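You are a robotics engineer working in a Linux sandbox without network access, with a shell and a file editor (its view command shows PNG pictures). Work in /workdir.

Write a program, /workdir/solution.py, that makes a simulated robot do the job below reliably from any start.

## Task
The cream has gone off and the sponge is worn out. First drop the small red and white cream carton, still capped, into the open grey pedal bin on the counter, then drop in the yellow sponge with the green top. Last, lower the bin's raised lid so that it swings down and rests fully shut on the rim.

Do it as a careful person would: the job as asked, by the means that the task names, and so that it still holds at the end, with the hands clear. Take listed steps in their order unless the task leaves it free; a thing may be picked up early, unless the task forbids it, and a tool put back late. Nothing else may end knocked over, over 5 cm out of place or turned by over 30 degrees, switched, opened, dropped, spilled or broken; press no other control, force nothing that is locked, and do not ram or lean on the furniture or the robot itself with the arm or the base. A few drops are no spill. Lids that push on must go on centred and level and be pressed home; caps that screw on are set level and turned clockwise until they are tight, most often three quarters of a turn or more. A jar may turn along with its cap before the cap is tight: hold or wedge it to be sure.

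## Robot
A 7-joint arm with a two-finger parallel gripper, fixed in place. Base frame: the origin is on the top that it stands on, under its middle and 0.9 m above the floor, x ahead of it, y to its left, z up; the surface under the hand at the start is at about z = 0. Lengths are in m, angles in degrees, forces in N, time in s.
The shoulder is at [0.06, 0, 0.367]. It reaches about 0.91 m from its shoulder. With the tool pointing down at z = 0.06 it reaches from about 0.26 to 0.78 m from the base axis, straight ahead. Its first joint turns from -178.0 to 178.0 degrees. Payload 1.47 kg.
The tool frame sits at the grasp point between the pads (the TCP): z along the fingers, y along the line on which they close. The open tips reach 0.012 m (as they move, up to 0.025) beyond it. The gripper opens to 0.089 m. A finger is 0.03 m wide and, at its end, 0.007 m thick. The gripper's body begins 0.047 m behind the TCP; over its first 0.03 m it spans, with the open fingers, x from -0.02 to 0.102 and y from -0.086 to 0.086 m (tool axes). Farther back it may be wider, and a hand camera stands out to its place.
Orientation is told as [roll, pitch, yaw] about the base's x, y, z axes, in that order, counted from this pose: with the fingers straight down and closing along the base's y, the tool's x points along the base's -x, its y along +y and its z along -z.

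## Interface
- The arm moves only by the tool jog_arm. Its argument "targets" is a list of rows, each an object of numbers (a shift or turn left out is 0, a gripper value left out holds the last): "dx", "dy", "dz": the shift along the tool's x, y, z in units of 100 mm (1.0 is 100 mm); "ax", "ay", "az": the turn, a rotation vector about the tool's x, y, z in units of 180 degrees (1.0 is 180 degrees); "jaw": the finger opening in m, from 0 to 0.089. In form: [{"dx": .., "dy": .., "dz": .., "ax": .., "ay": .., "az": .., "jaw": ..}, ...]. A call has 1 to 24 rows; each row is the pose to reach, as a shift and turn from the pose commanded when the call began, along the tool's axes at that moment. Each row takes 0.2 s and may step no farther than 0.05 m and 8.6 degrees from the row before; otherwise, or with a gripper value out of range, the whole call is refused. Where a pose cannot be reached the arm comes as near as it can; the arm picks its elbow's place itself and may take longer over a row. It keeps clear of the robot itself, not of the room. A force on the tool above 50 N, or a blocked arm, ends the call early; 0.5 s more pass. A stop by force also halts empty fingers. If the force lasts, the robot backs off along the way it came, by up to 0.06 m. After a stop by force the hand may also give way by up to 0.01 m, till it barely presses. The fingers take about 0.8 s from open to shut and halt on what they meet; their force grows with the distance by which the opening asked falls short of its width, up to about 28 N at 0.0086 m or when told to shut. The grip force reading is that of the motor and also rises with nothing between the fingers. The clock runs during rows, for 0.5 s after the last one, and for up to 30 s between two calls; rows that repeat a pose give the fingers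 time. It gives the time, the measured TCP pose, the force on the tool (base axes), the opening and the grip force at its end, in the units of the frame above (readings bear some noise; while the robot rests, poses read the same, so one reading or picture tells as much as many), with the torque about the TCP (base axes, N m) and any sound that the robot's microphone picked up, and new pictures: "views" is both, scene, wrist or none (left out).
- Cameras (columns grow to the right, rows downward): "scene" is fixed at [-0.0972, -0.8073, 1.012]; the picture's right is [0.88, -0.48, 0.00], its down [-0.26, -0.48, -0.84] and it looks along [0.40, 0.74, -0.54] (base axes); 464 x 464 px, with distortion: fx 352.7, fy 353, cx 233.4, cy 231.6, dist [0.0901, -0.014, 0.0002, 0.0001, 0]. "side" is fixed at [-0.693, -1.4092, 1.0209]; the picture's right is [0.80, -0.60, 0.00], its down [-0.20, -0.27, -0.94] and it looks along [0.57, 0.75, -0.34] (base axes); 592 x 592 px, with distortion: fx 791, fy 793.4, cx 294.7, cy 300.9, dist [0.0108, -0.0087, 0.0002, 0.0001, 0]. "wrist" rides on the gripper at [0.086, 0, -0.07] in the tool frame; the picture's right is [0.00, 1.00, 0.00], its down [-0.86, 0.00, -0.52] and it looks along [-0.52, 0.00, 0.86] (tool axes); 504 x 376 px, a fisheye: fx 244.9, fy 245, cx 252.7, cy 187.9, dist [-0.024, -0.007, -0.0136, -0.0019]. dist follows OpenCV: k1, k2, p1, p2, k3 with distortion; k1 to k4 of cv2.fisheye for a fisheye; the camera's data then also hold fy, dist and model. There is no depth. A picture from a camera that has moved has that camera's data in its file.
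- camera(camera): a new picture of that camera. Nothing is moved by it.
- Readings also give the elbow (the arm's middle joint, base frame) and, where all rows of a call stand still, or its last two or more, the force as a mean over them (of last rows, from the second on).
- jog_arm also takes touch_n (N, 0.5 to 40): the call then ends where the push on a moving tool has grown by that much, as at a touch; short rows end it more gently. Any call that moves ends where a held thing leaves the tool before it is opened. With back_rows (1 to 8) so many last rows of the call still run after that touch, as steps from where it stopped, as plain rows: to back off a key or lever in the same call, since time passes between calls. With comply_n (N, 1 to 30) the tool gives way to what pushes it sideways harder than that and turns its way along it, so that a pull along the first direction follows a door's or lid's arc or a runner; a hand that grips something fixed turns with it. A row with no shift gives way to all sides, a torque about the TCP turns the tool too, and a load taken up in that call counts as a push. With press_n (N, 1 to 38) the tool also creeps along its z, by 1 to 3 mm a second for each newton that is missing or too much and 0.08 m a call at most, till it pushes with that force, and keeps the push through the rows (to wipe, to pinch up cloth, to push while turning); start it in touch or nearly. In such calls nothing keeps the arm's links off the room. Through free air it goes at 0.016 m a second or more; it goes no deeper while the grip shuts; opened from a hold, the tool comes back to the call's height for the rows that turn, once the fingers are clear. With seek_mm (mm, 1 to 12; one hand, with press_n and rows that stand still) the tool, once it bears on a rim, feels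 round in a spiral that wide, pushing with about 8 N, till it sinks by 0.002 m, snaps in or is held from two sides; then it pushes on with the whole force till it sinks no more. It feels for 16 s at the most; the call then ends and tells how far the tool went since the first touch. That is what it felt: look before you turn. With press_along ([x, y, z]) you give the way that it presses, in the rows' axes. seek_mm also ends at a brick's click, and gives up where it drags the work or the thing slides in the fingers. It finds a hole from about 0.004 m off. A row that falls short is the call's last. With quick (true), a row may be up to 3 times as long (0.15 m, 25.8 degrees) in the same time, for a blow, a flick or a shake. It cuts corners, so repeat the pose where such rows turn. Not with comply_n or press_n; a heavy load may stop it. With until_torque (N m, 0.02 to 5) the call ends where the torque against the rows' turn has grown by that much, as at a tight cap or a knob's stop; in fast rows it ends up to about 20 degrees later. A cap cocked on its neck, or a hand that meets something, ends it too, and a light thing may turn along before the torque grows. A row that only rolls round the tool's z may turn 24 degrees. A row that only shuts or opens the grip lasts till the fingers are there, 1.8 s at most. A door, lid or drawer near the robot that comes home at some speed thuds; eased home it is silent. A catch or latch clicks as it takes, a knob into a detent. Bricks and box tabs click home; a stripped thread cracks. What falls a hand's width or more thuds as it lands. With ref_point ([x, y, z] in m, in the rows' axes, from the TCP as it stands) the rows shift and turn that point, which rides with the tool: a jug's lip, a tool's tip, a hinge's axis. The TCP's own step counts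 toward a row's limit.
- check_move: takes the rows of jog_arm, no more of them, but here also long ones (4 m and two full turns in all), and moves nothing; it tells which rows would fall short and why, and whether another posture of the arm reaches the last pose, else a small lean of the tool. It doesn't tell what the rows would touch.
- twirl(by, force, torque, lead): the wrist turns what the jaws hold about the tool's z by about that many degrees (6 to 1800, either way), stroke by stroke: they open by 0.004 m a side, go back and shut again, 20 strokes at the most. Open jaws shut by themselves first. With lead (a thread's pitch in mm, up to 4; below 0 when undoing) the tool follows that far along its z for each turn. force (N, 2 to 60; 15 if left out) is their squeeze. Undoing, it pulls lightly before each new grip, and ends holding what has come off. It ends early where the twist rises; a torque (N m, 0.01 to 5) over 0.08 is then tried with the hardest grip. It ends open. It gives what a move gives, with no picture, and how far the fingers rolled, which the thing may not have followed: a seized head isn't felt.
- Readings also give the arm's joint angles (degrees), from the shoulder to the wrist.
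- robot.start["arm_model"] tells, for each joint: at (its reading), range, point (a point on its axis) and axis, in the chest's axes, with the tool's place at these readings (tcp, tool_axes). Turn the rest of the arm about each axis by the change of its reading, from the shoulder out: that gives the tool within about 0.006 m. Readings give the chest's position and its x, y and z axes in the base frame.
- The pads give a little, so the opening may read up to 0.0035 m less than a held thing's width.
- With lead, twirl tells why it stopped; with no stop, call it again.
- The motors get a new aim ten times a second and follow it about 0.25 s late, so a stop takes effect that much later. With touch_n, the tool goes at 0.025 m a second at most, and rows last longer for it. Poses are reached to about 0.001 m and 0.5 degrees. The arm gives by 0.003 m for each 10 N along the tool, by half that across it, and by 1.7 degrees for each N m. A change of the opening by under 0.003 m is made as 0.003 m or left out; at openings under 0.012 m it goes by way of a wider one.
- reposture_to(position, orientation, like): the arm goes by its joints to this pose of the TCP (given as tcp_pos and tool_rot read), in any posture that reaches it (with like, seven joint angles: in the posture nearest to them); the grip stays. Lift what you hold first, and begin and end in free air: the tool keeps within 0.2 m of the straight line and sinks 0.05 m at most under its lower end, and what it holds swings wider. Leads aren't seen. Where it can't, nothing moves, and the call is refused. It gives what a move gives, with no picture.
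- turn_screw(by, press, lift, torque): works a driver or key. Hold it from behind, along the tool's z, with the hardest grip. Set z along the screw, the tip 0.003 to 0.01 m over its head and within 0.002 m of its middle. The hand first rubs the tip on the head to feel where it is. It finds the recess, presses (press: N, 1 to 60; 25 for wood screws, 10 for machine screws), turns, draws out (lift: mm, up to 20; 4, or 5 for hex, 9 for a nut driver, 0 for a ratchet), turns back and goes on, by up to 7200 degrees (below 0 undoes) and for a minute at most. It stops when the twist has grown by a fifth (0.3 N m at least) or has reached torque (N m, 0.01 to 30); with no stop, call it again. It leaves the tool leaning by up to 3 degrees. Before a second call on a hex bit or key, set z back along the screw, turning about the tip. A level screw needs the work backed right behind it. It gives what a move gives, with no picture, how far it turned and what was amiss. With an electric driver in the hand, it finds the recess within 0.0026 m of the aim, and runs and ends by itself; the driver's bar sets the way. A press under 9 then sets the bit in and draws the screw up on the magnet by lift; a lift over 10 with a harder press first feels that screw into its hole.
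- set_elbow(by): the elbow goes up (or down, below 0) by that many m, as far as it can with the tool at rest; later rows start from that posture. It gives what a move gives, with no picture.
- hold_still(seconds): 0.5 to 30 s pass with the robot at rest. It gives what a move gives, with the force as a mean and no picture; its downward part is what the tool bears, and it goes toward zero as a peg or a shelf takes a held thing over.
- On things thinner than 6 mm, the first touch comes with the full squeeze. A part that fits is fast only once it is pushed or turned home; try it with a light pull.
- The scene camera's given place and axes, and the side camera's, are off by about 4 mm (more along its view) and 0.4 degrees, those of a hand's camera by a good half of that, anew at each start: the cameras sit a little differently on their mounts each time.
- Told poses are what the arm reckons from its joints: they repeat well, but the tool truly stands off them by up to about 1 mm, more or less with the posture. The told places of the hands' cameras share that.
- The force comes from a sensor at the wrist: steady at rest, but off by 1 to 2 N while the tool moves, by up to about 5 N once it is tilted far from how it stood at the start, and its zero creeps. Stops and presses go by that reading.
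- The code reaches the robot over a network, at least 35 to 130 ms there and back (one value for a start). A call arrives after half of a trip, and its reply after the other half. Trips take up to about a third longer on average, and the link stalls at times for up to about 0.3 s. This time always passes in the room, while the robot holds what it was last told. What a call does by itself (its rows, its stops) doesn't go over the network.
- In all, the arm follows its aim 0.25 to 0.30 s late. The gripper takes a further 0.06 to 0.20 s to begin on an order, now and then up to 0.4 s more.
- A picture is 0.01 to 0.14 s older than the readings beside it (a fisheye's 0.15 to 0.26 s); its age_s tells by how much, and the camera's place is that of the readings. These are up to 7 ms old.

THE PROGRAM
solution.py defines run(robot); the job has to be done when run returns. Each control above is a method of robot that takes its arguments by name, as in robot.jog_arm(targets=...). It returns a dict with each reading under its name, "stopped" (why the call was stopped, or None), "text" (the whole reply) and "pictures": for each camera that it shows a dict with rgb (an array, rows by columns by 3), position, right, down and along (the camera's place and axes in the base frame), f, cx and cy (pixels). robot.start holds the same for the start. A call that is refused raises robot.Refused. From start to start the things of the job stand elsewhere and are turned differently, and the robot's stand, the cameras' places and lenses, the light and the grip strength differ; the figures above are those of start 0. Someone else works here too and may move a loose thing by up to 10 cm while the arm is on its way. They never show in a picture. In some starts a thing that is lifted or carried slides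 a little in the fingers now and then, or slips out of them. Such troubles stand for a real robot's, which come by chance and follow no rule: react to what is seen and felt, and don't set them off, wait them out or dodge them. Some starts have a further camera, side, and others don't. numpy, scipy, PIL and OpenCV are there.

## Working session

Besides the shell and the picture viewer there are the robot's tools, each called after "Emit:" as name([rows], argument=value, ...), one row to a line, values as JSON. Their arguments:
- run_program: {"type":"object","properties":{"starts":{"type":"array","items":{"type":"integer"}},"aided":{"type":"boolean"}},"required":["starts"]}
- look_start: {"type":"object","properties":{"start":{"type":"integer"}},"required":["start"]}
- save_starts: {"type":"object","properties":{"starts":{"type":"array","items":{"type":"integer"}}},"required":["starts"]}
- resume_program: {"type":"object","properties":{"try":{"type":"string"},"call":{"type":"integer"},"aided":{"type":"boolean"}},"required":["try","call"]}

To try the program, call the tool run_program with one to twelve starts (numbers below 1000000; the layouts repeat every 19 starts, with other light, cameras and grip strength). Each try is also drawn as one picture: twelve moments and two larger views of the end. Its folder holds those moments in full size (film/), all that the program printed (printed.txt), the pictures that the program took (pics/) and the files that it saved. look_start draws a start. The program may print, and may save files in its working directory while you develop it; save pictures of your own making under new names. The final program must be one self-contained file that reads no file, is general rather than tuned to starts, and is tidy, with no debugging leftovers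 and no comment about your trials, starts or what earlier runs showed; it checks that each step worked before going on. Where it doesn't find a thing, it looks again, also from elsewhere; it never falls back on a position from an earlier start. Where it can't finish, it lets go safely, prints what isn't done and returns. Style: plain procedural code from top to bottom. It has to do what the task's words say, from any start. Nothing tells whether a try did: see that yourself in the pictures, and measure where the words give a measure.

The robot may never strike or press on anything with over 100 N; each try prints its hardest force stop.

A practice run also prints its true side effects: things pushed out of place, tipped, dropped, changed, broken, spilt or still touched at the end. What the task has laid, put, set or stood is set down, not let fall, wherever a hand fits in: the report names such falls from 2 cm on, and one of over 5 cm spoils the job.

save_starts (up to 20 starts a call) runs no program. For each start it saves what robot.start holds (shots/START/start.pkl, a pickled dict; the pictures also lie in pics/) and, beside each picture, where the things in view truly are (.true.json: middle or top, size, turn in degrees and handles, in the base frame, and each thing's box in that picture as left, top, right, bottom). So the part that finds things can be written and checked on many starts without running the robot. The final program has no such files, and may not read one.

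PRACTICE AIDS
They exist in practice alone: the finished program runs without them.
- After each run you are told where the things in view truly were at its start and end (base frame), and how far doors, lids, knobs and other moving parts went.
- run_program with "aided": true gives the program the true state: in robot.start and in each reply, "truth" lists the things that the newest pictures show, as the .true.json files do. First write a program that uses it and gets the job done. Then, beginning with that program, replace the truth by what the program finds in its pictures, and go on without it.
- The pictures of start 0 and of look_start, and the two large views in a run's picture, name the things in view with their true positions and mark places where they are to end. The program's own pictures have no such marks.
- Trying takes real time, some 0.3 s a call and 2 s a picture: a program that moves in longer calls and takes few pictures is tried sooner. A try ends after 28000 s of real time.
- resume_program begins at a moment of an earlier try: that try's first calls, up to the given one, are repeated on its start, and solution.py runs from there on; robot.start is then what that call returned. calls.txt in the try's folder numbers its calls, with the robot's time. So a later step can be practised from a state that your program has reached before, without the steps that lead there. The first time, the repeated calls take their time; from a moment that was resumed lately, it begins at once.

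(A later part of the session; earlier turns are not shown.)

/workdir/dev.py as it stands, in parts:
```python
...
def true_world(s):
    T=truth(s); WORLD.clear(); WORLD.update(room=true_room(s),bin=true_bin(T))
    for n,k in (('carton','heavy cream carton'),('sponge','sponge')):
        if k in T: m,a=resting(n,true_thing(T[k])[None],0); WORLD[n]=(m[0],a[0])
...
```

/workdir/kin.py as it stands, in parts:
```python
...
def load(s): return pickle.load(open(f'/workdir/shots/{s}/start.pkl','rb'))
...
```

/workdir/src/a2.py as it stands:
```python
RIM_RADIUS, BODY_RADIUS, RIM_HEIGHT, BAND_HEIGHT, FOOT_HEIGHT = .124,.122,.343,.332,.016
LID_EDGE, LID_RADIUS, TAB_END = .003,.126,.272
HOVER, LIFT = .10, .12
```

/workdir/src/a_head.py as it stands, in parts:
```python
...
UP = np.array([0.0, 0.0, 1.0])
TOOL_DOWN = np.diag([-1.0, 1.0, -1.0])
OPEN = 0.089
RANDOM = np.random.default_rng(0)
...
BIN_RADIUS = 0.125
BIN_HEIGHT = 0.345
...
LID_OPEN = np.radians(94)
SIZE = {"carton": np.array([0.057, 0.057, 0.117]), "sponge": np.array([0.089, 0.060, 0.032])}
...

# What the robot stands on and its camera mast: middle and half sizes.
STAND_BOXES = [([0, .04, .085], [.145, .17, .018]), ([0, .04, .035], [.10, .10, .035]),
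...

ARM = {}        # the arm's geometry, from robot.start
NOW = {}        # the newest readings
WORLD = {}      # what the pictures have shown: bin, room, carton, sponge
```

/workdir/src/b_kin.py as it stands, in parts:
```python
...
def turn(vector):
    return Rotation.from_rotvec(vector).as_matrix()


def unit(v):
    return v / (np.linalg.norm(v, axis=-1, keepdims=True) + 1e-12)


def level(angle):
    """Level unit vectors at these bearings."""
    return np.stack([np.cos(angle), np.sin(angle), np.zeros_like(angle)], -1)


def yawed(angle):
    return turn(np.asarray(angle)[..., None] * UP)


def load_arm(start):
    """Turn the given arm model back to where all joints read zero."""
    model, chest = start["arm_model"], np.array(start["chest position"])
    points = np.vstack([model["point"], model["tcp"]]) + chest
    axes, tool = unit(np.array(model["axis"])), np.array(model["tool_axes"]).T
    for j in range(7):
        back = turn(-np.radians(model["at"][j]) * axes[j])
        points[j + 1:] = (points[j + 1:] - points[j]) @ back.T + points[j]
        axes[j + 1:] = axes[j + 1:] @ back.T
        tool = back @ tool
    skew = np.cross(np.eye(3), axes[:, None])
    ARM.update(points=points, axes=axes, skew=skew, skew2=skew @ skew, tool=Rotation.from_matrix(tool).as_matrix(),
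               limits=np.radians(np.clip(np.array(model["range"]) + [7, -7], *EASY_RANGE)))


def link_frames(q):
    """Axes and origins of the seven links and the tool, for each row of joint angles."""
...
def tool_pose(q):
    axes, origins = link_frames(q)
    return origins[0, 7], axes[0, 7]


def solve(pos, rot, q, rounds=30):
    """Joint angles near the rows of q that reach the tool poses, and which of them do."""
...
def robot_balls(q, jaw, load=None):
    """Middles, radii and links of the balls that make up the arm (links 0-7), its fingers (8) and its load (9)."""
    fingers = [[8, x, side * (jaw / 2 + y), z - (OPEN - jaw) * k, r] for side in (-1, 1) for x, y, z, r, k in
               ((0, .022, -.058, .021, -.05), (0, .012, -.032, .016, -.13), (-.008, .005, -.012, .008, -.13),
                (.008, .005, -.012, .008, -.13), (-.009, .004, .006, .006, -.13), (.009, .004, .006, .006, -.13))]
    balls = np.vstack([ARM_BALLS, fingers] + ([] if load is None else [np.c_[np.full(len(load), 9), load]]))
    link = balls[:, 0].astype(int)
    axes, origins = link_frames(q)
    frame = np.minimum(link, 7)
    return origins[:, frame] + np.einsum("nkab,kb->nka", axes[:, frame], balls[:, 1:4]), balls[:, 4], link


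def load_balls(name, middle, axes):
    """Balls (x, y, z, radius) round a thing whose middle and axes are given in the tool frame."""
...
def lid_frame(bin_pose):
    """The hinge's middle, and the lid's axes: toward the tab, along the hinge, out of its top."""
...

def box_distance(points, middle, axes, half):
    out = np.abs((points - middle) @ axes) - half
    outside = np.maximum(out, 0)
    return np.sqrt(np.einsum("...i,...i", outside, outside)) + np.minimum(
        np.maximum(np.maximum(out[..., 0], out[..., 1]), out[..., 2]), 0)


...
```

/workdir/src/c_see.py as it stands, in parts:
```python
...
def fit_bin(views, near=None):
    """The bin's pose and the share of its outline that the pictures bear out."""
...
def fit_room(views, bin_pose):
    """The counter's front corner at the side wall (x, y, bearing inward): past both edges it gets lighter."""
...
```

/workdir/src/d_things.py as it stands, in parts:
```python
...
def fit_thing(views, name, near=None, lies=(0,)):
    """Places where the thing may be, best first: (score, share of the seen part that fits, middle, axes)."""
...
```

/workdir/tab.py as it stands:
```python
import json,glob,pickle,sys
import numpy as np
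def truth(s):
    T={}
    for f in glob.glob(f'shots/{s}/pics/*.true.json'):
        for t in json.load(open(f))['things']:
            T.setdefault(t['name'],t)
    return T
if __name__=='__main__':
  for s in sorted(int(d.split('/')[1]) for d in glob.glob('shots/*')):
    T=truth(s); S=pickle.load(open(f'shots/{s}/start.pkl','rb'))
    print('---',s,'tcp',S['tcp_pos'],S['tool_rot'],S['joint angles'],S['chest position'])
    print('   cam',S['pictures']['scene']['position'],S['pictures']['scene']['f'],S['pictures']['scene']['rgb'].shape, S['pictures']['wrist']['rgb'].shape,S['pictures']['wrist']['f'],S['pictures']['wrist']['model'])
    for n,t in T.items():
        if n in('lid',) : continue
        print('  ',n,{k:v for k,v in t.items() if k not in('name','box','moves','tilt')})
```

```bash
cd /workdir; python3 - <<'E'
s=open('src/b_kin.py').read()
i=s.index('def box_distance'); 
s=s[:i]+'''def coordinates(points, origin, axes):
    """The points' x, y and z in another frame, each as an array."""
    local = np.float32(axes).T @ (points.reshape(-1, 3) - np.float32(origin)).T
    return local.reshape(3, *points.shape[:-1])


def outside(*beyond):
    """Distance from a box or a section, given how far past each pair of its sides a point lies."""
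    return np.sqrt(sum(np.maximum(b, 0) ** 2 for b in beyond)) + np.minimum(np.maximum.reduce(beyond), 0)


def box_distance(points, middle, half, axes=np.eye(3)):
    return outside(*(np.abs(c) - float(h) for c, h in zip(coordinates(points, middle, axes), half)))


def lid_distance(points, bin_pose):
    along, across, above = coordinates(points, *lid_frame(bin_pose))
    radial = np.hypot(along - BIN_RADIUS, across)
    dome = 0.012 + 0.020 * np.clip(1 - (radial / BIN_RADIUS) ** 2, 0, 1)
    disc = outside(radial - BIN_RADIUS - 0.003, np.maximum(above - dome, -0.004 - above))
    return np.minimum(disc, outside(np.abs(along - TAB_END + 0.015) - 0.015, np.abs(across) - 0.04,
                                    np.abs(above - 0.002) - 0.004))


def in_room(points):
    """How far the points lie inward from the counter's front edge and out from the side wall, and how high."""
    x, y, bearing = WORLD["room"]
    return coordinates(points, [x, y, 0], yawed(bearing))


def room_distance(points, ignore):
    """Distance of the points from all that stands on the counter, and from the walls."""
    found = [np.ones(points.shape[:-1], np.float32)]
    if "room" in WORLD:
        inward, along, height = in_room(points)
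        found += [along, COUNTER_DEPTH - inward]
        found += [outside(np.abs(inward + skew * (along - y) - x) - half_x, np.abs(along - y) - half_y, height - top)
                  for x, y, half_x, half_y, top, skew in KITCHEN_BOXES]
    if "bin" in WORLD:
        x, y, bearing, _ = WORLD["bin"]
        back, side, height = coordinates(points, [x, y, 0], yawed(bearing))
        radial = np.hypot(back, side)
        found.append(outside(np.abs(radial - BIN_RADIUS + 0.004) - 0.005, height - BIN_HEIGHT))
        found.append(outside(np.abs(back + 0.145) - 0.03, np.abs(side) - 0.045, height - 0.035))      # the pedal
        if not WORLD.get("lid seen", True):
            found.append(outside(radial - 0.19, np.abs(height - 0.485) - 0.14))
        elif "lid" not in ignore:
            found.append(lid_distance(points, WORLD["bin"]))
    for name in SIZE:
        if name in WORLD and name not in ignore:
            middle, axes = WORLD[name]
            found.append(box_distance(points, middle, SIZE[name] / 2 + [0, 0, 0.016 * (name == "carton")], axes))
    return np.minimum.reduce(found)


def clearance(q, jaw, load=None, ignore=()):
    """For each posture, the room to spare once each part has its safety margin; below zero is unsafe."""
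    middles, radii, link = robot_balls(q, jaw, load)
    x, y, z = coordinates(middles, np.zeros(3), np.eye(3))
    parts = [link < 5, link < 8]
    spare = room_distance(middles, ignore) - radii - np.select(parts, [0.022, 0.012], 0.004)
    counter = np.where(link < 8, z - radii - 0.012, 1)
    column = outside(np.hypot(x - 0.06, y) - 0.05, z - 0.33) + (link < 3)
    stand = [outside(np.abs(x - a) - da, np.abs(y - b) - db, np.abs(z - c) - dc) for a, b, c, da, db, dc in STAND_BOXES]
    stand = np.minimum.reduce(stand + [column]) - radii - np.select(parts, [0.035, 0.02], 0.008) + (link < 2)
    first, second = np.nonzero(((link[:, None] < 2) & (link > 3)) | ((link[:, None] < 4) & (link > 4))
                               | ((link[:, None] == 4) & (link > 6)))
    keep = radii[second] > 0.01
    first, second = first[keep], second[keep]
    own = np.sqrt(sum((c[:, first] - c[:, second]) ** 2 for c in (x, y, z))) - radii[first] - radii[second]
    own = np.where(link[first] == 4, 3 * (own - 0.008), own - 0.02)
    return np.minimum(np.minimum.reduce([spare, counter, stand]).min(1), own.min(1))


'''
s=s.replace('''    frame = np.minimum(link, 7)
    return origins[:, frame] + np.einsum("nkab,kb->nka", axes[:, frame], balls[:, 1:4]), balls[:, 4], link''','''    middles = np.empty((len(axes), len(balls), 3), np.float32)
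    for frame in range(8):
        part = np.minimum(link, 7) == frame
        middles[:, part] = origins[:, None, frame] + balls[part, 1:4] @ axes[:, frame].transpose(0, 2, 1)
    return middles, np.float32(balls[:, 4]), link''')
s=s.replace('np.array(model["range"]) + [7, -7]','np.array(model["range"]) + [4, -4]')
open('src/b_kin.py','w').write(s)
s=open('src/a_head.py').read()
i=s.index('# What the robot stands on'); j=s.index('ARM = {}')
s=s[:i]+'''# The robot's plate, its pedestal, its camera mast and the mast's head: middle and half sizes.
STAND_BOXES = [(0, .04, .085, .145, .17, .018), (0, .04, .035, .10, .10, .035),
               (-.106, .17, .48, .03, .03, .40), (-.06, .17, .84, .065, .06, .06)]

# The kitchen's furniture, from the counter's front corner at the side wall (x inward, y along the counter):
# x, y, half sizes in x and y, height, skew.
COUNTER_DEPTH = 0.88
KITCHEN_BOXES = [(.76, .50, .07, .185, .462, .19),       # spice rack
                 (.645, .56, .06, .06, .085, 0),         # basket
                 (.755, .142, .12, .09, .027, 0),        # scale
                 (.55, .02, .05, .025, .18, 0),          # socket and plug
                 (.62, 1.24, .28, .50, .20, 0),          # slow cooker
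                 (.60, 1.50, .30, .50, .32, 0),          # crockery
                 (.83, 1.30, .07, .60, .44, 0)]          # window sill

'''+s[j:]
open('src/a_head.py','w').write(s)
E
cat > src/e_plan.py <<'E'
# ---------------------------------------------------------------- planning

def tool_axes(z, y):
    """Tool orientations with the fingers along z that close as nearly along y as they can."""
    z = unit(z)
    x = unit(np.cross(y, z))
    return np.stack([x, np.cross(z, x), z], -1)


def pointing(bearing, tilt, roll):
    """Tool orientations that lean by tilt from straight down toward the bearing, rolled about the fingers."""
    return turn(level(bearing - np.pi / 2) * tilt[:, None]) @ yawed(roll) @ TOOL_DOWN


def effort(a, b):
    """A measure of the way between postures."""
    return np.linalg.norm((a - b) * [1, 1, 0.8, 0.8, 0.5, 0.5, 0.3], axis=-1)


def strain(q):
    """How awkward postures are: near the ends of the joints' ranges, or with the arm twisted."""
    left = np.minimum(q - ARM["limits"][:, 0], ARM["limits"][:, 1] - q)
    return (np.maximum(0.25 - left, 0) * 3).sum(-1) + 0.4 * np.maximum(np.abs(q[..., [2, 4]]) - 1.2, 0).sum(-1)


def search(low, high, pose_of, judge, count=900):
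    """The best few postures for a family of tool poses: (postures, costs, parameters), the safe ones only.

    pose_of maps parameters between low and high to tool poses; judge maps postures and parameters to
    their clearances and costs. Random trials are followed by rounds of trials near the best ones.
    """
    low, high = np.array(low, float), np.array(high, float)
    params = RANDOM.uniform(low, high, (count, len(low)))
    pos = pose_of(params)[0]
    seeds = np.tile(np.radians([0.0, 0, 0, 95, 0, 80, 0]), (count, 1))
    seeds[:, 0] = np.arctan2(pos[:, 1], pos[:, 0] - ARM["points"][0, 0])
    seeds += RANDOM.normal(0, 0.7, (count, 1)) * [1, 0, -1, 0, 0, 0, 0]
    seeds[:, 6] = RANDOM.uniform(-2.5, 2.5, count)
    seeds[::3] = NOW["q"]
    seeds += RANDOM.normal(0, 0.35, seeds.shape)
    pool = np.empty((0, 9 + len(low)))
    for stage in range(5):
        q, reached = solve(*pose_of(params), seeds, 12 if stage else 22)
        if reached.any():
            q, params = q[reached], params[reached]
            spare, costs = judge(q, params)
            costs = costs + strain(q) + 40 * np.maximum(0.03 - spare, 0) + 150 * np.maximum(0.008 - spare, 0)
            pool = np.vstack([pool, np.c_[q, spare, costs, params]])
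        if not len(pool):
            break
        totals, best = pool[:, 8] + 0.5 * effort(pool[:, :7], NOW["q"]), []
        while len(best) < 14 and np.isfinite(totals.min()):
            best.append(totals.argmin())
            totals[effort(pool[:, :7], pool[best[-1], :7]) < 0.3] = np.inf
        pool = pool[best]
        parents = np.repeat(pool, 16, axis=0)
        params = parents[:, 9:] + RANDOM.normal(size=parents[:, 9:].shape) * np.minimum(high - low, 1.5) * 0.1
        params = np.clip(params, low, high)
        seeds = parents[:, :7] + RANDOM.normal(0, 0.25, (len(parents), 7))
    pool = pool[pool[:, 7] > -0.004]
    return pool[:, :7], pool[:, 8], pool[:, 9:]


def along_line(q, poses, jaw, load=None, ignore=()):
    """The least clearance, the mean strain and the last posture as the tool goes from q through the poses."""
    spare, cost = np.ones(len(q)), 0
    for pos, rot in poses:
        q, reached = solve(pos, rot, q, 8)
        missed = np.linalg.norm(link_frames(q)[1][:, 7] - pos, axis=1)
        spare = np.minimum(spare, np.where(reached, clearance(q, jaw, load, ignore), -0.03 - missed))
        cost = cost + strain(q) / len(poses)
    return spare, cost, q


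def carrying_safety(q, load):
    """Above zero where a load that slipped would land on the bare counter or in the bin."""
    axes, origins = link_frames(q)
    middle = origins[:, 7] + axes[:, 7] @ load[:, :3].mean(0)
    off_plate = box_distance(middle * [1, 1, 0], [*STAND_BOXES[0][:2], 0], STAND_BOXES[0][3:]) - 0.05
    inward = in_room(middle)[0]
    return np.min([off_plate, inward - 0.08, 0.55 - inward, 0.1 * (-axes[:, 7, 2, 2] - 0.25)], 0)


def way_is_clear(a, b, spare, slack):
    """Whether the straight way between two postures is safe; near its ends it may be as tight as they are."""
    sweep = np.abs(b - a) @ [0.6, 0.6, 0.4, 0.45, 0.2, 0.25, 0.08]
    share = np.linspace(0, 1, int(sweep / 0.03) + 4)[1:-1]
    needed = np.minimum(0, np.minimum(slack[0] + 0.05 * sweep * share, slack[1] + 0.05 * sweep * (1 - share)))
    return (spare(a + share[:, None] * (b - a)) > needed - 0.002).all()


def find_way(goals, costs, jaw, load=None, ignore=()):
    """The cheapest safe chain of postures from the present one to one of the goals, and that goal's index."""
    start, count = NOW["q"], 1200
    picks = goals[RANDOM.integers(min(len(goals), 6), size=count)]
    vias = start + np.clip(RANDOM.uniform(-0.4, 1.4, (count, 1)), 0, 1) * (picks - start)
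    axes, origins = link_frames(vias[:800])
    lifts = RANDOM.uniform(0, 1, (800, 1)) * np.maximum(0.85 - origins[:, 7, 2:], 0.1)
    lifted = origins[:, 7] + lifts * (UP + RANDOM.normal(0, 0.35, (800, 3)))
    vias[:800] = solve(lifted, axes[:, 7], vias[:800] + RANDOM.normal(0, 0.1, (800, 7)), 5)[0]
    vias[800:] = np.clip(vias[800:] + RANDOM.normal(0, 0.4, (count - 800, 7)), *ARM["limits"].T)
    for extra, careful in ((0.012, True), (0.0, True), (0.0, False)):
        def spare(q):
            room = clearance(q, jaw, load, ignore) - extra
            return np.minimum(room, carrying_safety(q, load)) if careful and load is not None else room

        nodes = np.vstack([start, goals, RANDOM.permutation(vias[spare(vias) > 0.002])[:260]])
        slack = np.minimum(spare(nodes), 0)
        graph = effort(nodes[:, None], nodes)
        graph = graph + 0.15 * graph ** 2 + 0.3
        proven = set()
        for _ in range(220):
            lengths, before = dijkstra(graph, indices=0, return_predecessors=True)
            totals = lengths[1:len(goals) + 1] + costs
            if not np.isfinite(totals.min()):
                break
            chain = [totals.argmin() + 1]
            while chain[0]:
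                chain.insert(0, before[chain[0]])
            for a, b in zip(chain, chain[1:]):
                if (a, b) not in proven and not way_is_clear(nodes[a], nodes[b], spare, slack[[a, b]]):
                    near = np.exp(-effort(nodes, nodes[a])[:, None] ** 2 - effort(nodes, nodes[b]) ** 2) ** 3
                    graph += 0.5 * (near + near.T)      # ways that run beside a blocked one are tried later
                    graph[a, b] = graph[b, a] = np.inf
                    break
                proven.add((a, b))
            else:
                short = chain[:1]
                while short[-1] != chain[-1]:
                    rest = chain[chain.index(short[-1]) + 1:]
                    short.append(next((b for b in rest[:0:-1] if way_is_clear(
                        nodes[short[-1]], nodes[b], spare, slack[[short[-1], b]])), rest[0]))
                return nodes[short], chain[-1] - 1
    return None, None


def view_goals(target, distances, heights, dislike):
    """Postures from which the hand's camera looks at the target; dislike gives the cost of a camera place."""
    def eye_of(p):
        return target + p[:, 2:3] * (np.cos(p[:, 1:2]) * level(p[:, 0]) + np.sin(p[:, 1:2]) * UP)

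    def pose_of(p):
        rot = pointing(p[:, 0] + np.pi, np.pi / 2 - p[:, 1], p[:, 3]) @ turn([0, np.radians(25), 0])
        return eye_of(p) - rot @ ARM["eye"], rot

    return search([-7, np.radians(heights[0]), distances[0], -7], [7, np.radians(heights[1]), distances[1], 7], pose_of,
                  lambda q, p: (clearance(q, OPEN) - 0.01, dislike(eye_of(p)) + 0.5 * effort(q, NOW["q"])))


def grasp_pose(name, p):
    """Tool poses that take the thing: p is the side it is taken by, the lean along and across the jaws, a twist."""
    middle, axes = WORLD[name]
    sides = np.array([s * axes[:, i] for s in (1, -1) for i in range(3) if abs(axes[2, i]) < 0.5 and SIZE[name][i] < 0.07])
    across = sides[(p[:, 0] * len(sides)).astype(int) % len(sides)]
    rot = yawed(p[:, 3]) @ tool_axes(-UP + 0 * across, across) @ turn(p[:, 1:2] * [0, 1, 0]) @ turn(p[:, 2:3] * [1, 0, 0])
    top = middle[2] + np.abs(axes[2]) @ SIZE[name] / 2
    lowest = 0.004 + np.abs(rot[:, 2]) @ [0.015, 0.036, 0.021]
    return middle * [1, 1, 0] + np.maximum(top - 0.023, lowest)[:, None] * UP, rot


def grasp_goals(name):
    """Postures above the thing from which the hand can go straight down onto it and lift it."""
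    def pose_of(p):
        pos, rot = grasp_pose(name, p)
        return pos - HOVER * rot[:, :, 2], rot

    def judge(q, p):
        pos, rot = grasp_pose(name, p)
        poses = [(pos + shift, rot) for shift in (-HOVER / 2 * rot[:, :, 2], 0, LIFT * UP)]
        spare, cost, _ = along_line(q, poses, OPEN, None, [name])
        return np.minimum(spare, clearance(q, OPEN)), cost + np.abs(p[:, 1:]) @ [2.0, 8.0, 4.0]

    loose = [1.0, 0.2, 0.35] if name == "sponge" else [0.9, 0.08, 0.15]
    return search([0, *-np.array(loose)], [1, *loose], pose_of, judge)


def drop_pose(load, p):
    """Tool poses with the load over the bin: p is the tool's bearing, tilt and roll and the load's offset."""
    rot = pointing(p[:, 0], p[:, 1], p[:, 2])
    lowest = (rot[:, 2] @ load[:, :3].T - load[:, 3]).min(1)
    pos = np.c_[WORLD["bin"][:2] + p[:, 3:5] - (rot @ load[:, :3].mean(0))[:, :2], BIN_HEIGHT + 0.03 - lowest]
    return pos, rot


def drop_goals(load, jaw):
    """Postures that hold the load over the bin's mouth and can lower it by the last parameter."""
    def judge(q, p):
        pos, rot = drop_pose(load, p)
        poses = [(pos - share * p[:, 5:] * UP, rot) for share in (0.5, 1)]
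        spare, cost, low = along_line(q, poses, jaw, load + [0, 0, 0, 0.012])
        spare = np.minimum.reduce([spare, clearance(q, jaw, load), clearance(q, OPEN), clearance(low, OPEN)])
        return spare, cost + 1.5 * p[:, 1] + 20 * np.hypot(p[:, 3], p[:, 4]) - 12 * p[:, 5]

    return search([-7, 0, -7, -0.025, -0.025, 0.04], [7, 1.25, 7, 0.025, 0.025, 0.17], lambda p: drop_pose(load, p), judge)


def swung(bin_pose, by):
    """The turn that brings the lid down by this angle, about its hinge."""
    hinge, axes = lid_frame(bin_pose)
    return hinge, turn(np.asarray(by)[..., None] * axes[:, 1])


def push_poses(p, swings):
    """Tool poses as the shut fingers' tips, set behind the lid's edge, swing it down by these angles.

    p is the place round the lid's edge, the fingers' lean out of the lid's plane and within it, their roll,
    how far the tips reach in from the edge and stand off behind it, and how far the tool turns along.
    """
    hinge, axes = lid_frame(WORLD["bin"])
    outward = level(p[:, 0]) @ axes.T
    inward = -level(p[:, 0] + p[:, 2]) @ axes.T
    fingers = np.cos(p[:, 1:2]) * inward + np.sin(p[:, 1:2]) * axes[:, 2]
    rot = tool_axes(fingers, axes[:, 2]) @ yawed(p[:, 3])
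    edge = np.where(np.abs(p[:, 0]) < 0.15, TAB_END - BIN_RADIUS, LID_RADIUS)
    tip = BIN_RADIUS * axes[:, 0] + (edge - p[:, 4])[:, None] * outward + p[:, 5:6] * axes[:, 2]
    poses = []
    for by in swings:
        now = turn((by * p[:, 6])[:, None] * axes[:, 1]) @ rot
        poses.append((hinge + tip @ turn(by * axes[:, 1]).T - TIP_REACH * now[:, :, 2], now))
    return poses


def push_goals():
    """Postures from which the shut fingers can slip behind the lid's edge and swing the lid over."""
    swings = np.radians([0, 15, 30, 42])

    def pose_of(p):
        pos, rot = push_poses(p, [0])[0]
        return pos - 0.07 * rot[:, :, 2], rot

    def judge(q, p):
        spare, cost, lid = clearance(q, 0), 0, np.array(WORLD["bin"])
        for by, pose in zip(swings, push_poses(p, swings)):
            room, more, q = along_line(q, [pose], 0, None, ["lid"] if by else [])
            spare, cost = np.minimum(spare, room + (0 if by else 0.006)), cost + more / len(swings)
            middles, radii, link = robot_balls(q, 0)
            for angle in np.linspace(0, min(lid[3] - by + 0.2, lid[3]), 10) if by else []:
                gap = lid_distance(middles[:, link < 8], [*lid[:3], angle]) - radii[link < 8] - 0.006
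                spare = np.minimum(spare, gap.min(1))
        wedge = np.maximum(p[:, 1], 0) ** 2 * 3
        return spare, cost + wedge + 0.5 * np.abs(p[:, 0]) + 15 * p[:, 5] - 30 * p[:, 4]

    return search([-1.7, -1.2, -1.0, -3.2, 0.015, 0.025, 0], [1.7, 0.9, 1.0, 3.2, 0.035, 0.07, 1], pose_of, judge, 2500)


E
sed -i 's/^HOVER, LIFT.*/HOVER, LIFT, TIP_REACH = .10, .07, .024/' src/a2.py
cat > t.py <<'E'
from dev import *
for s in range(int(sys.argv[1]),19,2):
    S=load(s); load_arm(S); ARM['eye']=np.array([.086,0,-.07]); true_world(s); NOW['q']=np.radians(S['joint angles']); o=[];t=time.time()
    if s==9: WORLD['bin'][3]=LID_OPEN; NOW['q']=np.radians([60,-40,0,100,0,110,0.])
    def go(tag,G,jaw,ld,ign=()):
        q,c,P=G
        if not len(q): o.append(tag+' NOGOAL'); return
        t=time.time(); w,k=find_way(q,c,jaw,ld,ign)
        if w is None: o.append(tag+' NOWAY'); return
        NOW['q']=w[-1]; p,R=tool_pose(w[-1])
        o.append('%s c%.1f L%d %.0fs %s'%(tag,c[k],len(w)-1,time.time()-t,{'l':'','c':np.degrees(P[k,1:4]).round(),'s':np.degrees(P[k,1:4]).round(),'d':P[k,[1,-1]].round(2),'p':np.degrees(P[k,:3]).round()}[tag[0]])); return P[k:k+1]
    go('look',view_goals(np.r_[WORLD['bin'][:2],.38],(.35,.55),(25,75),lambda e:0),OPEN,None)
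    for n in SIZE:
        k=go(n[:2],grasp_goals(n),OPEN,None)
        if k is None: WORLD.pop(n); continue
        p,R=(a[0] for a in grasp_pose(n,k)); m,a=WORLD.pop(n); ld=load_balls(n,(m-p)@R,R.T@a)
        NOW['q']=solve(p+LIFT*UP,R,NOW['q'])[0][0]
        go('drop',drop_goals(ld,.055),.055,ld)
    go('push',push_goals(),0,None)
    print(s,'|'.join(o),'t %.0f'%(time.time()-t),flush=True)
E
export OMP_NUM_THREADS=1 OPENBLAS_NUM_THREADS=1; (timeout 400 python3 t.py 0 > o0.txt 2>&1 & timeout 400 python3 t.py 1 > o1.txt 2>&1; wait); cat o0.txt o1.txt | tr -s ' '
```

```text
0 look c0.2 L1 0s |ca c1.6 L1 0s [-23. -1. 1.]|drop c-0.4 L3 2s [0.16 0.07]|sp c0.7 L1 0s [-4. -0. -1.]|drop c-0.4 L2 0s [0. 0.11]|push c-0.2 L2 0s [ -0. -30. -17.] t 16
2 look c0.2 L1 0s |ca NOWAY|sp c0.2 L1 0s [-4. -0. -1.]|drop c-0.4 L2 1s [0.12 0.07]|push c0.4 L2 0s [ -1. 8. -31.] t 23
4 look c0.3 L1 0s |ca c0.1 L1 0s [ 2. 0. -0.]|drop c-0.4 L2 0s [0.5 0.11]|sp c0.1 L3 2s [ 0. -0. 1.]|drop c-0.1 L2 2s [0.43 0.08]|push c-0.2 L2 0s [ 1. -32. 9.] t 16
6 look c0.2 L1 0s |ca c0.3 L1 0s [2. 0. 1.]|drop c-1.0 L2 1s [0.22 0.14]|sp c2.7 L2 0s [14. -3. -6.]|drop c-0.8 L2 1s [0. 0.08]|push c-0.2 L2 0s [ 7. -20. 12.] t 14
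8 look c0.1 L1 0s |ca c0.1 L1 0s [-1. -0. -1.]|drop c-1.8 L2 1s [0. 0.17]|sp c0.9 L2 0s [2. 1. 1.]|drop c-1.0 L1 0s [0.02 0.09]|push c-0.0 L2 0s [ -7. -9. -57.] t 13
10 look c0.3 L1 0s |ca c0.5 L1 0s [-2. 0. 0.]|drop c-1.2 L2 0s [0.26 0.15]|sp c1.7 L2 0s [ 4. -1. -2.]|drop c-0.7 L2 1s [0.01 0.09]|push c0.4 L1 0s [-49. -7. -11.] t 12
12 look c0.5 L1 0s |ca c0.1 L1 0s [-1. 0. 0.]|drop c0.6 L2 0s [0.72 0.12]|sp c0.2 L2 4s [-0. 0. 2.]|drop c0.9 L2 1s [0.7 0.04]|push c-0.1 L2 0s [ -5. -19. 39.] t 16
14 look c0.3 L1 0s |ca c0.2 L1 0s [-1. -0. 3.]|drop c-1.8 L2 1s [0.09 0.17]|sp c0.6 L2 0s [ 1. 2. -1.]|drop c-0.9 L2 1s [0. 0.09]|push c1.6 L2 0s [ 4. 21. 57.] t 12
16 look c0.3 L1 0s |ca c0.1 L1 0s [-0. -0. 1.]|drop c-1.3 L2 0s [0.28 0.16]|sp c0.1 L2 0s [ 1. -0. 0.]|drop c-0.7 L2 0s [0.21 0.09]|push c5.6 L2 0s [91. 39. -1.] t 10
18 look c0.3 L1 0s |ca c0.1 L1 0s [ 1. -0. -1.]|drop c-1.1 L2 1s [0.25 0.13]|sp c0.3 L2 0s [ 8. 0. -0.]|drop c-0.7 L2 0s [0.14 0.08]|push c0.2 L2 0s [ -4. -3. -51.] t 11
1 look c0.2 L1 0s |ca c1.3 L1 0s [14. -0. 0.]|drop c-1.0 L2 0s [0.28 0.12]|sp c0.5 L3 2s [7. 1. 1.]|drop c-0.5 L3 6s [0.3 0.09]|push c-0.3 L2 0s [ 1. -30. 14.] t 19
3 look c0.3 L1 0s |ca c1.1 L1 0s [-9. 0. 0.]|drop c0.3 L3 3s [0.57 0.1 ]|sp c4.2 L2 0s [-33. -1. 20.]|drop c0.2 L3 4s [0.41 0.1 ]|push c-0.1 L2 0s [ 1. -11. -10.] t 18
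5 look c0.3 L1 0s |ca c0.2 L1 0s [2. 0. 1.]|drop c-0.6 L2 1s [0.52 0.12]|sp c0.2 L2 1s [-0. -0. -1.]|drop c0.3 L2 1s [0.52 0.07]|push c-0.0 L2 1s [ 2. -26. 36.] t 13
7 look c0.2 L1 0s |ca c3.2 L1 0s [5. 2. 9.]|drop c-1.8 L2 0s [0.02 0.16]|sp c0.3 L2 0s [-6. -0. 1.]|drop c-1.0 L2 0s [0. 0.09]|push c0.8 L3 1s [-33. -10. -16.] t 13
9 look c0.1 L1 0s |ca c1.3 L2 0s [-25. -0. 0.]|drop c-1.9 L3 6s [0. 0.16]|sp c5.7 L2 0s [ 33. -11. -20.]|drop c-0.9 L2 1s [0. 0.11]|push c0.0 L2 0s [ 2. 7. -6.] t 21
11 look c0.3 L1 0s |ca c0.1 L1 0s [1. 0. 1.]|drop c-0.7 L2 0s [0.42 0.11]|sp c0.3 L3 3s [4. 1. 0.]|drop c-0.3 L3 6s [0.3 0.08]|push c-0.1 L2 0s [ 6. -13. 33.] t 19
13 look c0.2 L1 0s |ca c0.6 L1 0s [ 9. 0. -0.]|drop c-1.6 L2 1s [0. 0.16]|sp c0.3 L2 2s [-3. -1. 1.]|drop c-0.7 L3 6s [0.06 0.09]|push c-0.0 L2 0s [ -2. -20. 32.] t 19
15 look c0.4 L1 0s |ca c0.3 L1 0s [-1. 0. -0.]|drop c-1.2 L2 0s [0.31 0.15]|sp c0.3 L2 0s [-7. -0. -0.]|drop c-0.4 L2 1s [0.32 0.09]|push c-0.1 L2 0s [ 3. -24. 33.] t 12
17 look c0.2 L1 0s |ca c1.9 L2 0s [5. 0. 6.]|drop c-1.2 L2 1s [0.25 0.17]|sp c0.1 L2 0s [-0. -0. 0.]|drop c-0.9 L2 0s [0.06 0.09]|push c1.8 L2 2s [-40. 5. -12.] t 13
```

```bash
cd /workdir; cat > src/f_move.py <<'E'
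# ---------------------------------------------------------------- moving and looking

def note(reply):
    """Keep the readings of a reply."""
    rot = Rotation.from_euler("xyz", reply["tool_rot"], degrees=True).as_matrix() @ TOOL_DOWN
    NOW.update(q=np.radians(reply["joint angles"]), pos=np.array(reply["tcp_pos"]), rot=rot, gap=reply["finger_gap"],
               grip=reply["gripper_force"], stopped=reply["stopped"])
    return reply


def look(robot, *cameras):
    views = []
    for camera in cameras:
        views.append(make_view(robot.camera(camera=camera)["pictures"][camera], NOW["q"], NOW["gap"], NOW["load"]))
        views[-1]["weight"] = 3 if camera == "wrist" else 1
    return views


def glide(robot, poses, jaw=None, step=0.02, **options):
    """Take the tool along straight lines through the poses; False if it was stopped on the way."""
    points, (last_pos, last_rot) = [], (NOW["pos"], NOW["rot"])
    for pos, rot in poses:
        twist = Rotation.from_matrix(rot @ last_rot.T).as_rotvec()
        rows = int(max(np.linalg.norm(pos - last_pos) / step, np.linalg.norm(twist) / (5 * step))) + 1
        points += [(last_pos + k / rows * (pos - last_pos), turn(k / rows * twist) @ last_rot) for k in range(1, rows + 1)]
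        last_pos, last_rot = pos, rot
    for first in range(0, len(points), 24):
        targets = []
        for pos, rot in points[first:first + 24]:
            row = np.r_[10 * (pos - NOW["pos"]) @ NOW["rot"], Rotation.from_matrix(NOW["rot"].T @ rot).as_rotvec() / np.pi]
            targets.append(dict(zip(("dx", "dy", "dz", "ax", "ay", "az"), row.tolist())))
            if jaw is not None:
                targets[-1]["jaw"] = jaw
        if note(robot.jog_arm(targets=targets, **options))["stopped"]:
            return False
    return np.linalg.norm(NOW["pos"] - last_pos) < 0.012


def set_jaw(robot, jaw):
    note(robot.jog_arm(targets=[{"jaw": float(jaw)}] * 3))


def holding():
    return NOW["load"] is not None and NOW["gap"] > NOW["least gap"]


def joint_move(robot, q):
    """Go straight by the joints to a posture, in parts that keep the tool near straight lines."""
    start = NOW["q"]
    for parts in range(1, 9):
        fine = start + np.linspace(0, 1, 2 * parts + 1)[:, None] * (q - start)
        path = link_frames(fine)[1][:, 7]
        ends = np.stack([path[:-1:2], path[2::2]])
        if (np.abs(q - start)[:6].max() / parts < 1.3 and np.linalg.norm(path[1::2] - ends.mean(0), axis=1).max() < 0.09
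                and (ends[..., 2].min(0) - path[1::2, 2]).max() < 0.02):
            break
    for posture in fine[2::2]:
        pos, rot = tool_pose(posture)
        try:
            note(robot.reposture_to(position=pos.tolist(), like=np.degrees(posture).tolist(),
                                    orientation=Rotation.from_matrix(rot @ TOOL_DOWN).as_euler("xyz", degrees=True).tolist()))
        except robot.Refused:
            return False
        if NOW["stopped"] or effort(NOW["q"], posture) > 0.2 or (NOW["load"] is not None and not holding()):
            return False
    return True


def travel(robot, goals, costs, params, ignore=()):
    """Go by a safe way to one of the goals and give its parameters, or None."""
    for _ in range(4 if len(goals) else 0):
        way, index = find_way(goals, costs, NOW["gap"], NOW["load"], ignore)
        if way is not None:
            if all(joint_move(robot, q) for q in way[1:]):
                return params[index][None]
            costs = costs + (np.arange(len(goals)) == index)
        if NOW["load"] is not None and not holding():
            break
    return None


E
cat > src/g_job.py <<'E'
# ---------------------------------------------------------------- the job

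def look_at_bin(robot, earlier=()):
    """Bring the hand's camera where it sees the bin, its lid and the wall, and fit the bin anew."""
    pose = WORLD["bin"]

    def dislike(eye):
        behind = unit((eye - [*pose[:2], 0]) * [1, 1, 0]) @ level(pose[2])
        return 1.5 * np.maximum(behind, 0) + 4 * np.abs(np.linalg.norm(eye - [*pose[:2], 0.38], axis=1) - 0.42)

    travel(robot, *view_goals(np.array([*pose[:2], 0.36]), (0.33, 0.6), (30, 75), dislike))
    views = look(robot, "wrist") + list(earlier)
    found, share = fit_bin(views, pose)
    debug("bin", found, share)
    if share > 0.35:
        WORLD.update({"bin": found, "lid seen": True})
    return views


def survey(robot):
    views = [make_view(picture, NOW["q"], NOW["gap"]) for picture in robot.start["pictures"].values()]
    WORLD["bin"], share = fit_bin(views)
    debug("bin", WORLD["bin"], share)
    WORLD["lid seen"] = WORLD["bin"][3] > 0
    WORLD["room"] = fit_room(views, WORLD["bin"])[0]
    for name in SIZE:
        locate(views, name)
    views = look_at_bin(robot, views)
    WORLD["room"] = fit_room(views, WORLD["bin"])[0]
    debug("room", WORLD["room"], 0)
    for name in SIZE:
        locate(views, name)
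    return True


def locate(views, name, near=None, lies=(0,), least=0.2):
    """Note where the thing is if the pictures show it; its axes are kept as like the former ones as its shape allows."""
    results = fit_thing(views, name, near, lies)
    debug(name, results[:1], 0)
    if not results or results[0][0] < 0.2 or results[0][1] < least:
        return False
    middle, axes = results[0][2:]
    if name in WORLD:
        step = np.pi / 2 if name == "carton" and abs(axes[2, 2]) > 0.5 else np.pi
        options = yawed(np.arange(0, 6, step)) @ axes
        axes = options[(options * WORLD[name][1]).sum((1, 2)).argmax()]
    WORLD[name] = (middle, axes)
    return True


def offset(pos, rot):
    """How far the tool stands from a pose: distance and angle."""
    return np.linalg.norm(pos - NOW["pos"]), Rotation.from_matrix(rot @ NOW["rot"].T).magnitude()


def pick(robot, name):
    for _ in range(5):
        params = travel(robot, *grasp_goals(name))
        if params is None:
            continue
        if not locate(look(robot, "wrist"), name, WORLD[name][0]):
            continue
        pos, rot = (a[0] for a in grasp_pose(name, params))
        above = pos - HOVER * rot[:, 2]
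        distance, angle = offset(above, rot)
        if distance > 0.025 or angle > 0.4:
            continue
        glide(robot, [(above + 0.02 * rot[:, 2], rot)])
        down = glide(robot, [(pos, rot)], touch_n=8)
        locate(look(robot, "wrist"), name, WORLD[name][0])
        if down:
            set_jaw(robot, 0.0 if name == "carton" else 0.025)
            middle, axes = WORLD[name]
            NOW.update({"load": load_balls(name, (middle - pos) @ rot * [1, 0, 1], rot.T @ axes), "least gap": NOW["gap"] - 0.004})
            glide(robot, [(pos + LIFT * UP, rot)])
            del WORLD[name]
            return True
        glide(robot, [(above, rot)])
    return False


def drop(robot, name):
    params = travel(robot, *drop_goals(NOW["load"], NOW["gap"]))
    if params is None:
        return False
    found, share = fit_bin(look(robot, "wrist", "scene"), WORLD["bin"])
    debug("bin", found, share)
    pos, rot = NOW["pos"], NOW["rot"]
    glide(robot, [(pos - params[0, 5] * UP, rot)])
    set_jaw(robot, OPEN)
    NOW["load"] = None
    glide(robot, [(pos, rot)], step=0.03)
    look(robot, "wrist")
    return True


def shut_lid(robot):
    look_at_bin(robot)
    set_jaw(robot, 0)
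    params = travel(robot, *push_goals())
    if params is None:
        return False
    found, share = fit_bin(look(robot, "wrist"), WORLD["bin"])
    debug("bin", found, share)
    poses = [(pos[0], rot[0]) for pos, rot in push_poses(params, np.radians(np.arange(0, 43, 7)))]
    for pose in poses:
        glide(robot, [pose], step=0.01)
        look(robot, "scene")
    for _ in range(3):
        robot.hold_still(seconds=1)
        look(robot, "scene")
    return True


def run(robot):
    load_arm(robot.start)
    note(robot.start)
    NOW["load"] = None
    ARM["eye"] = (np.array(robot.start["pictures"]["wrist"]["position"]) - NOW["pos"]) @ NOW["rot"]
    survey(robot)
    for name in SIZE:
        pick(robot, name) and drop(robot, name)
    shut_lid(robot)
E
cat > src/z_debug.py <<'E'


# ---- debug harness (development builds only)
import os, pickle, signal, sys, threading, time, traceback
np.set_printoptions(precision=3, suppress=True, linewidth=200)
_T = {}; _VIEWS = []; _t0 = time.time()
def _wrap(a): return (a + np.pi) % (2 * np.pi) - np.pi
def debug(what, value=None, extra=None):
    o = ''
    if what == 'bin' and 'pedal bin' in _T:
        b = _T['pedal bin']; o = 'err %s %.1f' % (((value[:2] - b['centre'][:2]) * 1000).round(), np.degrees(_wrap(value[2] - np.radians(b['yaw'] + 90))))
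    if what in SIZE:
        t = _T.get({'carton': 'heavy cream carton'}.get(what, what))
        if value and t: o = 'err %s' % ((value[0][2] - t['centre']) * 1000).round()
        value = ['%.2f %.2f %s yaw %.0f up %s' % (r[0], r[1], r[2], np.degrees(np.arctan2(r[3][1, 0], r[3][0, 0])), r[3][2].round()) for r in value]
    print('   #', what, value, '' if extra is None else np.round(extra, 2), o, flush=True)
_make_view = make_view
def make_view(picture, q, jaw, load=None):
    _VIEWS.append((picture, q, jaw, load, dict(_T), dict(WORLD)))
    return _make_view(picture, q, jaw, load)
class _Logged:
    def __init__(s, r): s.r = r; s.start = r.start; s.Refused = r.Refused; s.n = 0
    def __getattr__(s, name):
        def call(**k):
            s.n += 1
            if time.time() - _t0 > 800: raise KeyboardInterrupt
            pred = None
            try: r = getattr(s.r, name)(**k)
            except s.r.Refused as e:
                print(s.n, name, 'REFUSED', e, np.round(k.get('like', 0)), flush=True); raise
            for t in r.get('truth') or []:
                if isinstance(t, dict): _T[t['name']] = t
            if 'joint angles' in r:
                q = np.radians(r['joint angles']); ex = ''
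                if name == 'reposture_to': ex = 'dev %.0f' % np.abs(np.array(k['like']) - r['joint angles']).max()
                if name == 'jog_arm':
                    p, R = tool_pose(q); ex = 'rows %d drift %.0f' % (len(k['targets']), np.degrees(np.abs(solve(p, R, NOW['q'])[0][0] - q).max()))
                snd = [l for l in r['text'].split('\n') if l.split(':')[0] not in ('time_s','tcp_pos','tool_rot','ft_force','wrist_torque','finger_gap','gripper_force','joint angles','elbow','chest position','chest axes') and 'mean' not in l and 'truth' not in l]
                print(s.n, name[:3], 't%.0f/%.0f' % (r['time_s'], time.time() - _t0), np.round(r['tcp_pos'], 3), 'F', np.round(r['ft_force']).astype(int), 'gap %.4f/%.0f' % (r['finger_gap'], r['gripper_force']), ex,
                      'cl %.3f' % clearance(q, r['finger_gap'], None, SIZE)[0], r['stopped'] or '', *[x[:150] for x in snd], flush=True)
            elif name == 'camera': print(s.n, 'cam', k['camera'], 'pic', len(_VIEWS), _T.get('pedal bin lid', {}).get('now', ''), flush=True)
            return r
        return call
_run = run
def run(robot):
    timer = threading.Timer(900, lambda: os._exit(3)); timer.daemon = True; timer.start()
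    for t in robot.start.get('truth') or []:
        if isinstance(t, dict): _T[t['name']] = t
    try: _run(_Logged(robot))
    except BaseException: traceback.print_exc(file=sys.stdout)
    pickle.dump((robot.start.get('arm_model'), _VIEWS), open('views.pkl', 'wb'))
    timer.cancel()
E
cat > build.sh <<'E'
cat src/a_head.py src/a2.py src/[b-y]_*.py src/z_debug.py > solution.py; python3 -c "import solution"
E
sh build.sh
```

```text
(no output)
```

Emit:
run_program(starts=[13], aided=true)

```text
start 13: the program ran to its end; ended at 113 s after 66 calls; force stops 0; side effects: none; picture: runs/005_start13/film.png
truly, at the start (base frame, m): heavy cream carton middle [0.165, -0.197, 0.067], turned -97.0 degrees; pedal bin middle [0.228, -0.529, 0.173], turned 91.0 degrees; sponge middle [0.009, -0.273, 0.016]; pedal bin lid middle [0.08, -0.533, 0.474], turned to 94.0 degrees (shut 0.0, open 94.0); cinnamon jar middle [0.6, -0.246, 0.312], turned -82.0 degrees
truly, at the end (base frame, m): heavy cream carton middle [0.211, -0.515, 0.091], turned 123.0 degrees; pedal bin middle [0.228, -0.529, 0.173], turned 91.0 degrees; sponge middle [0.273, -0.554, 0.042]; pedal bin lid middle [0.229, -0.529, 0.363], turned to -0.0 degrees (shut 0.0, open 94.0); lid middle [0.211, -0.515, 0.155], turned 123.0 degrees
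truly, parts that move: pedal bin lid turns from 0 (shut) to 94 (open) degrees: 94 at the start, -0 to 94 on the way, -0 at the end; pedal turns from 0 (shut) to 6 (open) degrees: -0 at the start, -0 to -0 on the way, -0 at the end; dish cupboard drawer slides from 0 (shut) to 465 (open) mm: -0 at the start, -0 to -0 on the way, -0 at the end; dial turns from 0 (shut) to 355 (open) degrees: 0 at the start, 0 to 0 on the way, 0 at the end
t the tool's z of: [220.0, -150.0]
37 jog t78/186 [ 0.217 -0.519  0.312] F [0 0 0] gap 0.0887/0 rows 3 drift 0 cl 0.029  joints allow a turn about the tool's z of: [220.0, -150.0]
38 jog t80/187 [ 0.217 -0.519  0.414] F [0 0 0] gap 0.0887/0 rows 4 drift 0 cl 0.037  joints allow a turn about the tool's z of: [220.0, -150.0]
39 cam wrist pic 13 94.0
40 rep t83/194 [ 0.339 -0.453  0.66 ] F [0 0 0] gap 0.0887/0 dev 4 cl 0.091 
41 cam wrist pic 14 94.0
   # bin [ 0.231 -0.53   3.165  1.641] 0.71 err [ 3. -1.] 0.3
42 jog t86/200 [ 0.339 -0.452  0.662] F [0 0 0] gap 0.0000/22 rows 3 drift 0 cl 0.091  joints allow a turn about the tool's z of: [210.0, -160.0]
43 rep t91/209 [ 0.112 -0.491  0.698] F [0 0 0] gap 0.0000/23 dev 2 cl 0.052 
44 rep t93/212 [-0.026 -0.504  0.637] F [1 0 0] gap 0.0000/23 dev 30 cl 0.057 
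45 rep t96/217 [-0.04  -0.486  0.605] F [1 0 0] gap 0.0000/22 dev 2 cl 0.032 
46 cam wrist pic 15 94.0
   # bin [ 0.224 -0.532  3.142  1.641] 0.82 err [-4. -3.] -1.0
47 jog t99/222 [ 0.02  -0.516  0.588] F [1 0 0] gap 0.0000/22 rows 7 drift 1 cl 0.024  joints allow a turn about the tool's z of: [200.0, -220.0]
48 cam scene pic 16 94.0
49 jog t100/226 [ 0.05  -0.516  0.596] F [0 0 0] gap 0.0000/23 rows 4 drift 3 cl -0.004  joints allow a turn about the tool's z of: [200.0, -220.0]
50 cam scene pic 17 92.3
51 jog t102/231 [ 0.081 -0.515  0.601] F [0 0 0] gap 0.0000/23 rows 4 drift 1 cl -0.017  joints allow a turn about the tool's z of: [190.0, -220.0]
52 cam scene pic 18 85.0
53 jog t103/235 [ 0.112 -0.514  0.603] F [0 0 0] gap 0.0000/23 rows 4 drift 1 cl -0.020  joints allow a turn about the tool's z of: [190.0, -230.0]
54 cam scene pic 19 78.3
55 jog t105/239 [ 0.142 -0.515  0.6  ] F [0 0 0] gap 0.0000/23 rows 4 drift 0 cl -0.030  joints allow a turn about the tool's z of: [190.0, -230.0]
56 cam scene pic 20 68.1
57 jog t106/244 [ 0.173 -0.513  0.593] F [0 0 0] gap 0.0000/23 rows 4 drift 0 cl -0.020  joints allow a turn about the tool's z of: [180.0, -230.0] heard: thud
58 cam scene pic 21 -0.0
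59 jog t108/247 [ 0.202 -0.512  0.583] F [0 0 0] gap 0.0000/22 rows 4 drift 0 cl 0.011  joints allow a turn about the tool's z of: [180.0, -230.0]
60 cam scene pic 22 -0.0
61 hol t109/250 [ 0.202 -0.512  0.583] F [0 0 0] gap 0.0000/23  cl 0.011 
62 cam scene pic 23 -0.0
63 hol t111/253 [ 0.202 -0.512  0.583] F [0 0 0] gap 0.0000/23  cl 0.011 
64 cam scene pic 24 -0.0
65 hol t113/256 [ 0.202 -0.512  0.583] F [0 0 0] gap 0.0000/23  cl 0.011 
66 cam scene pic 25 -0.0
```

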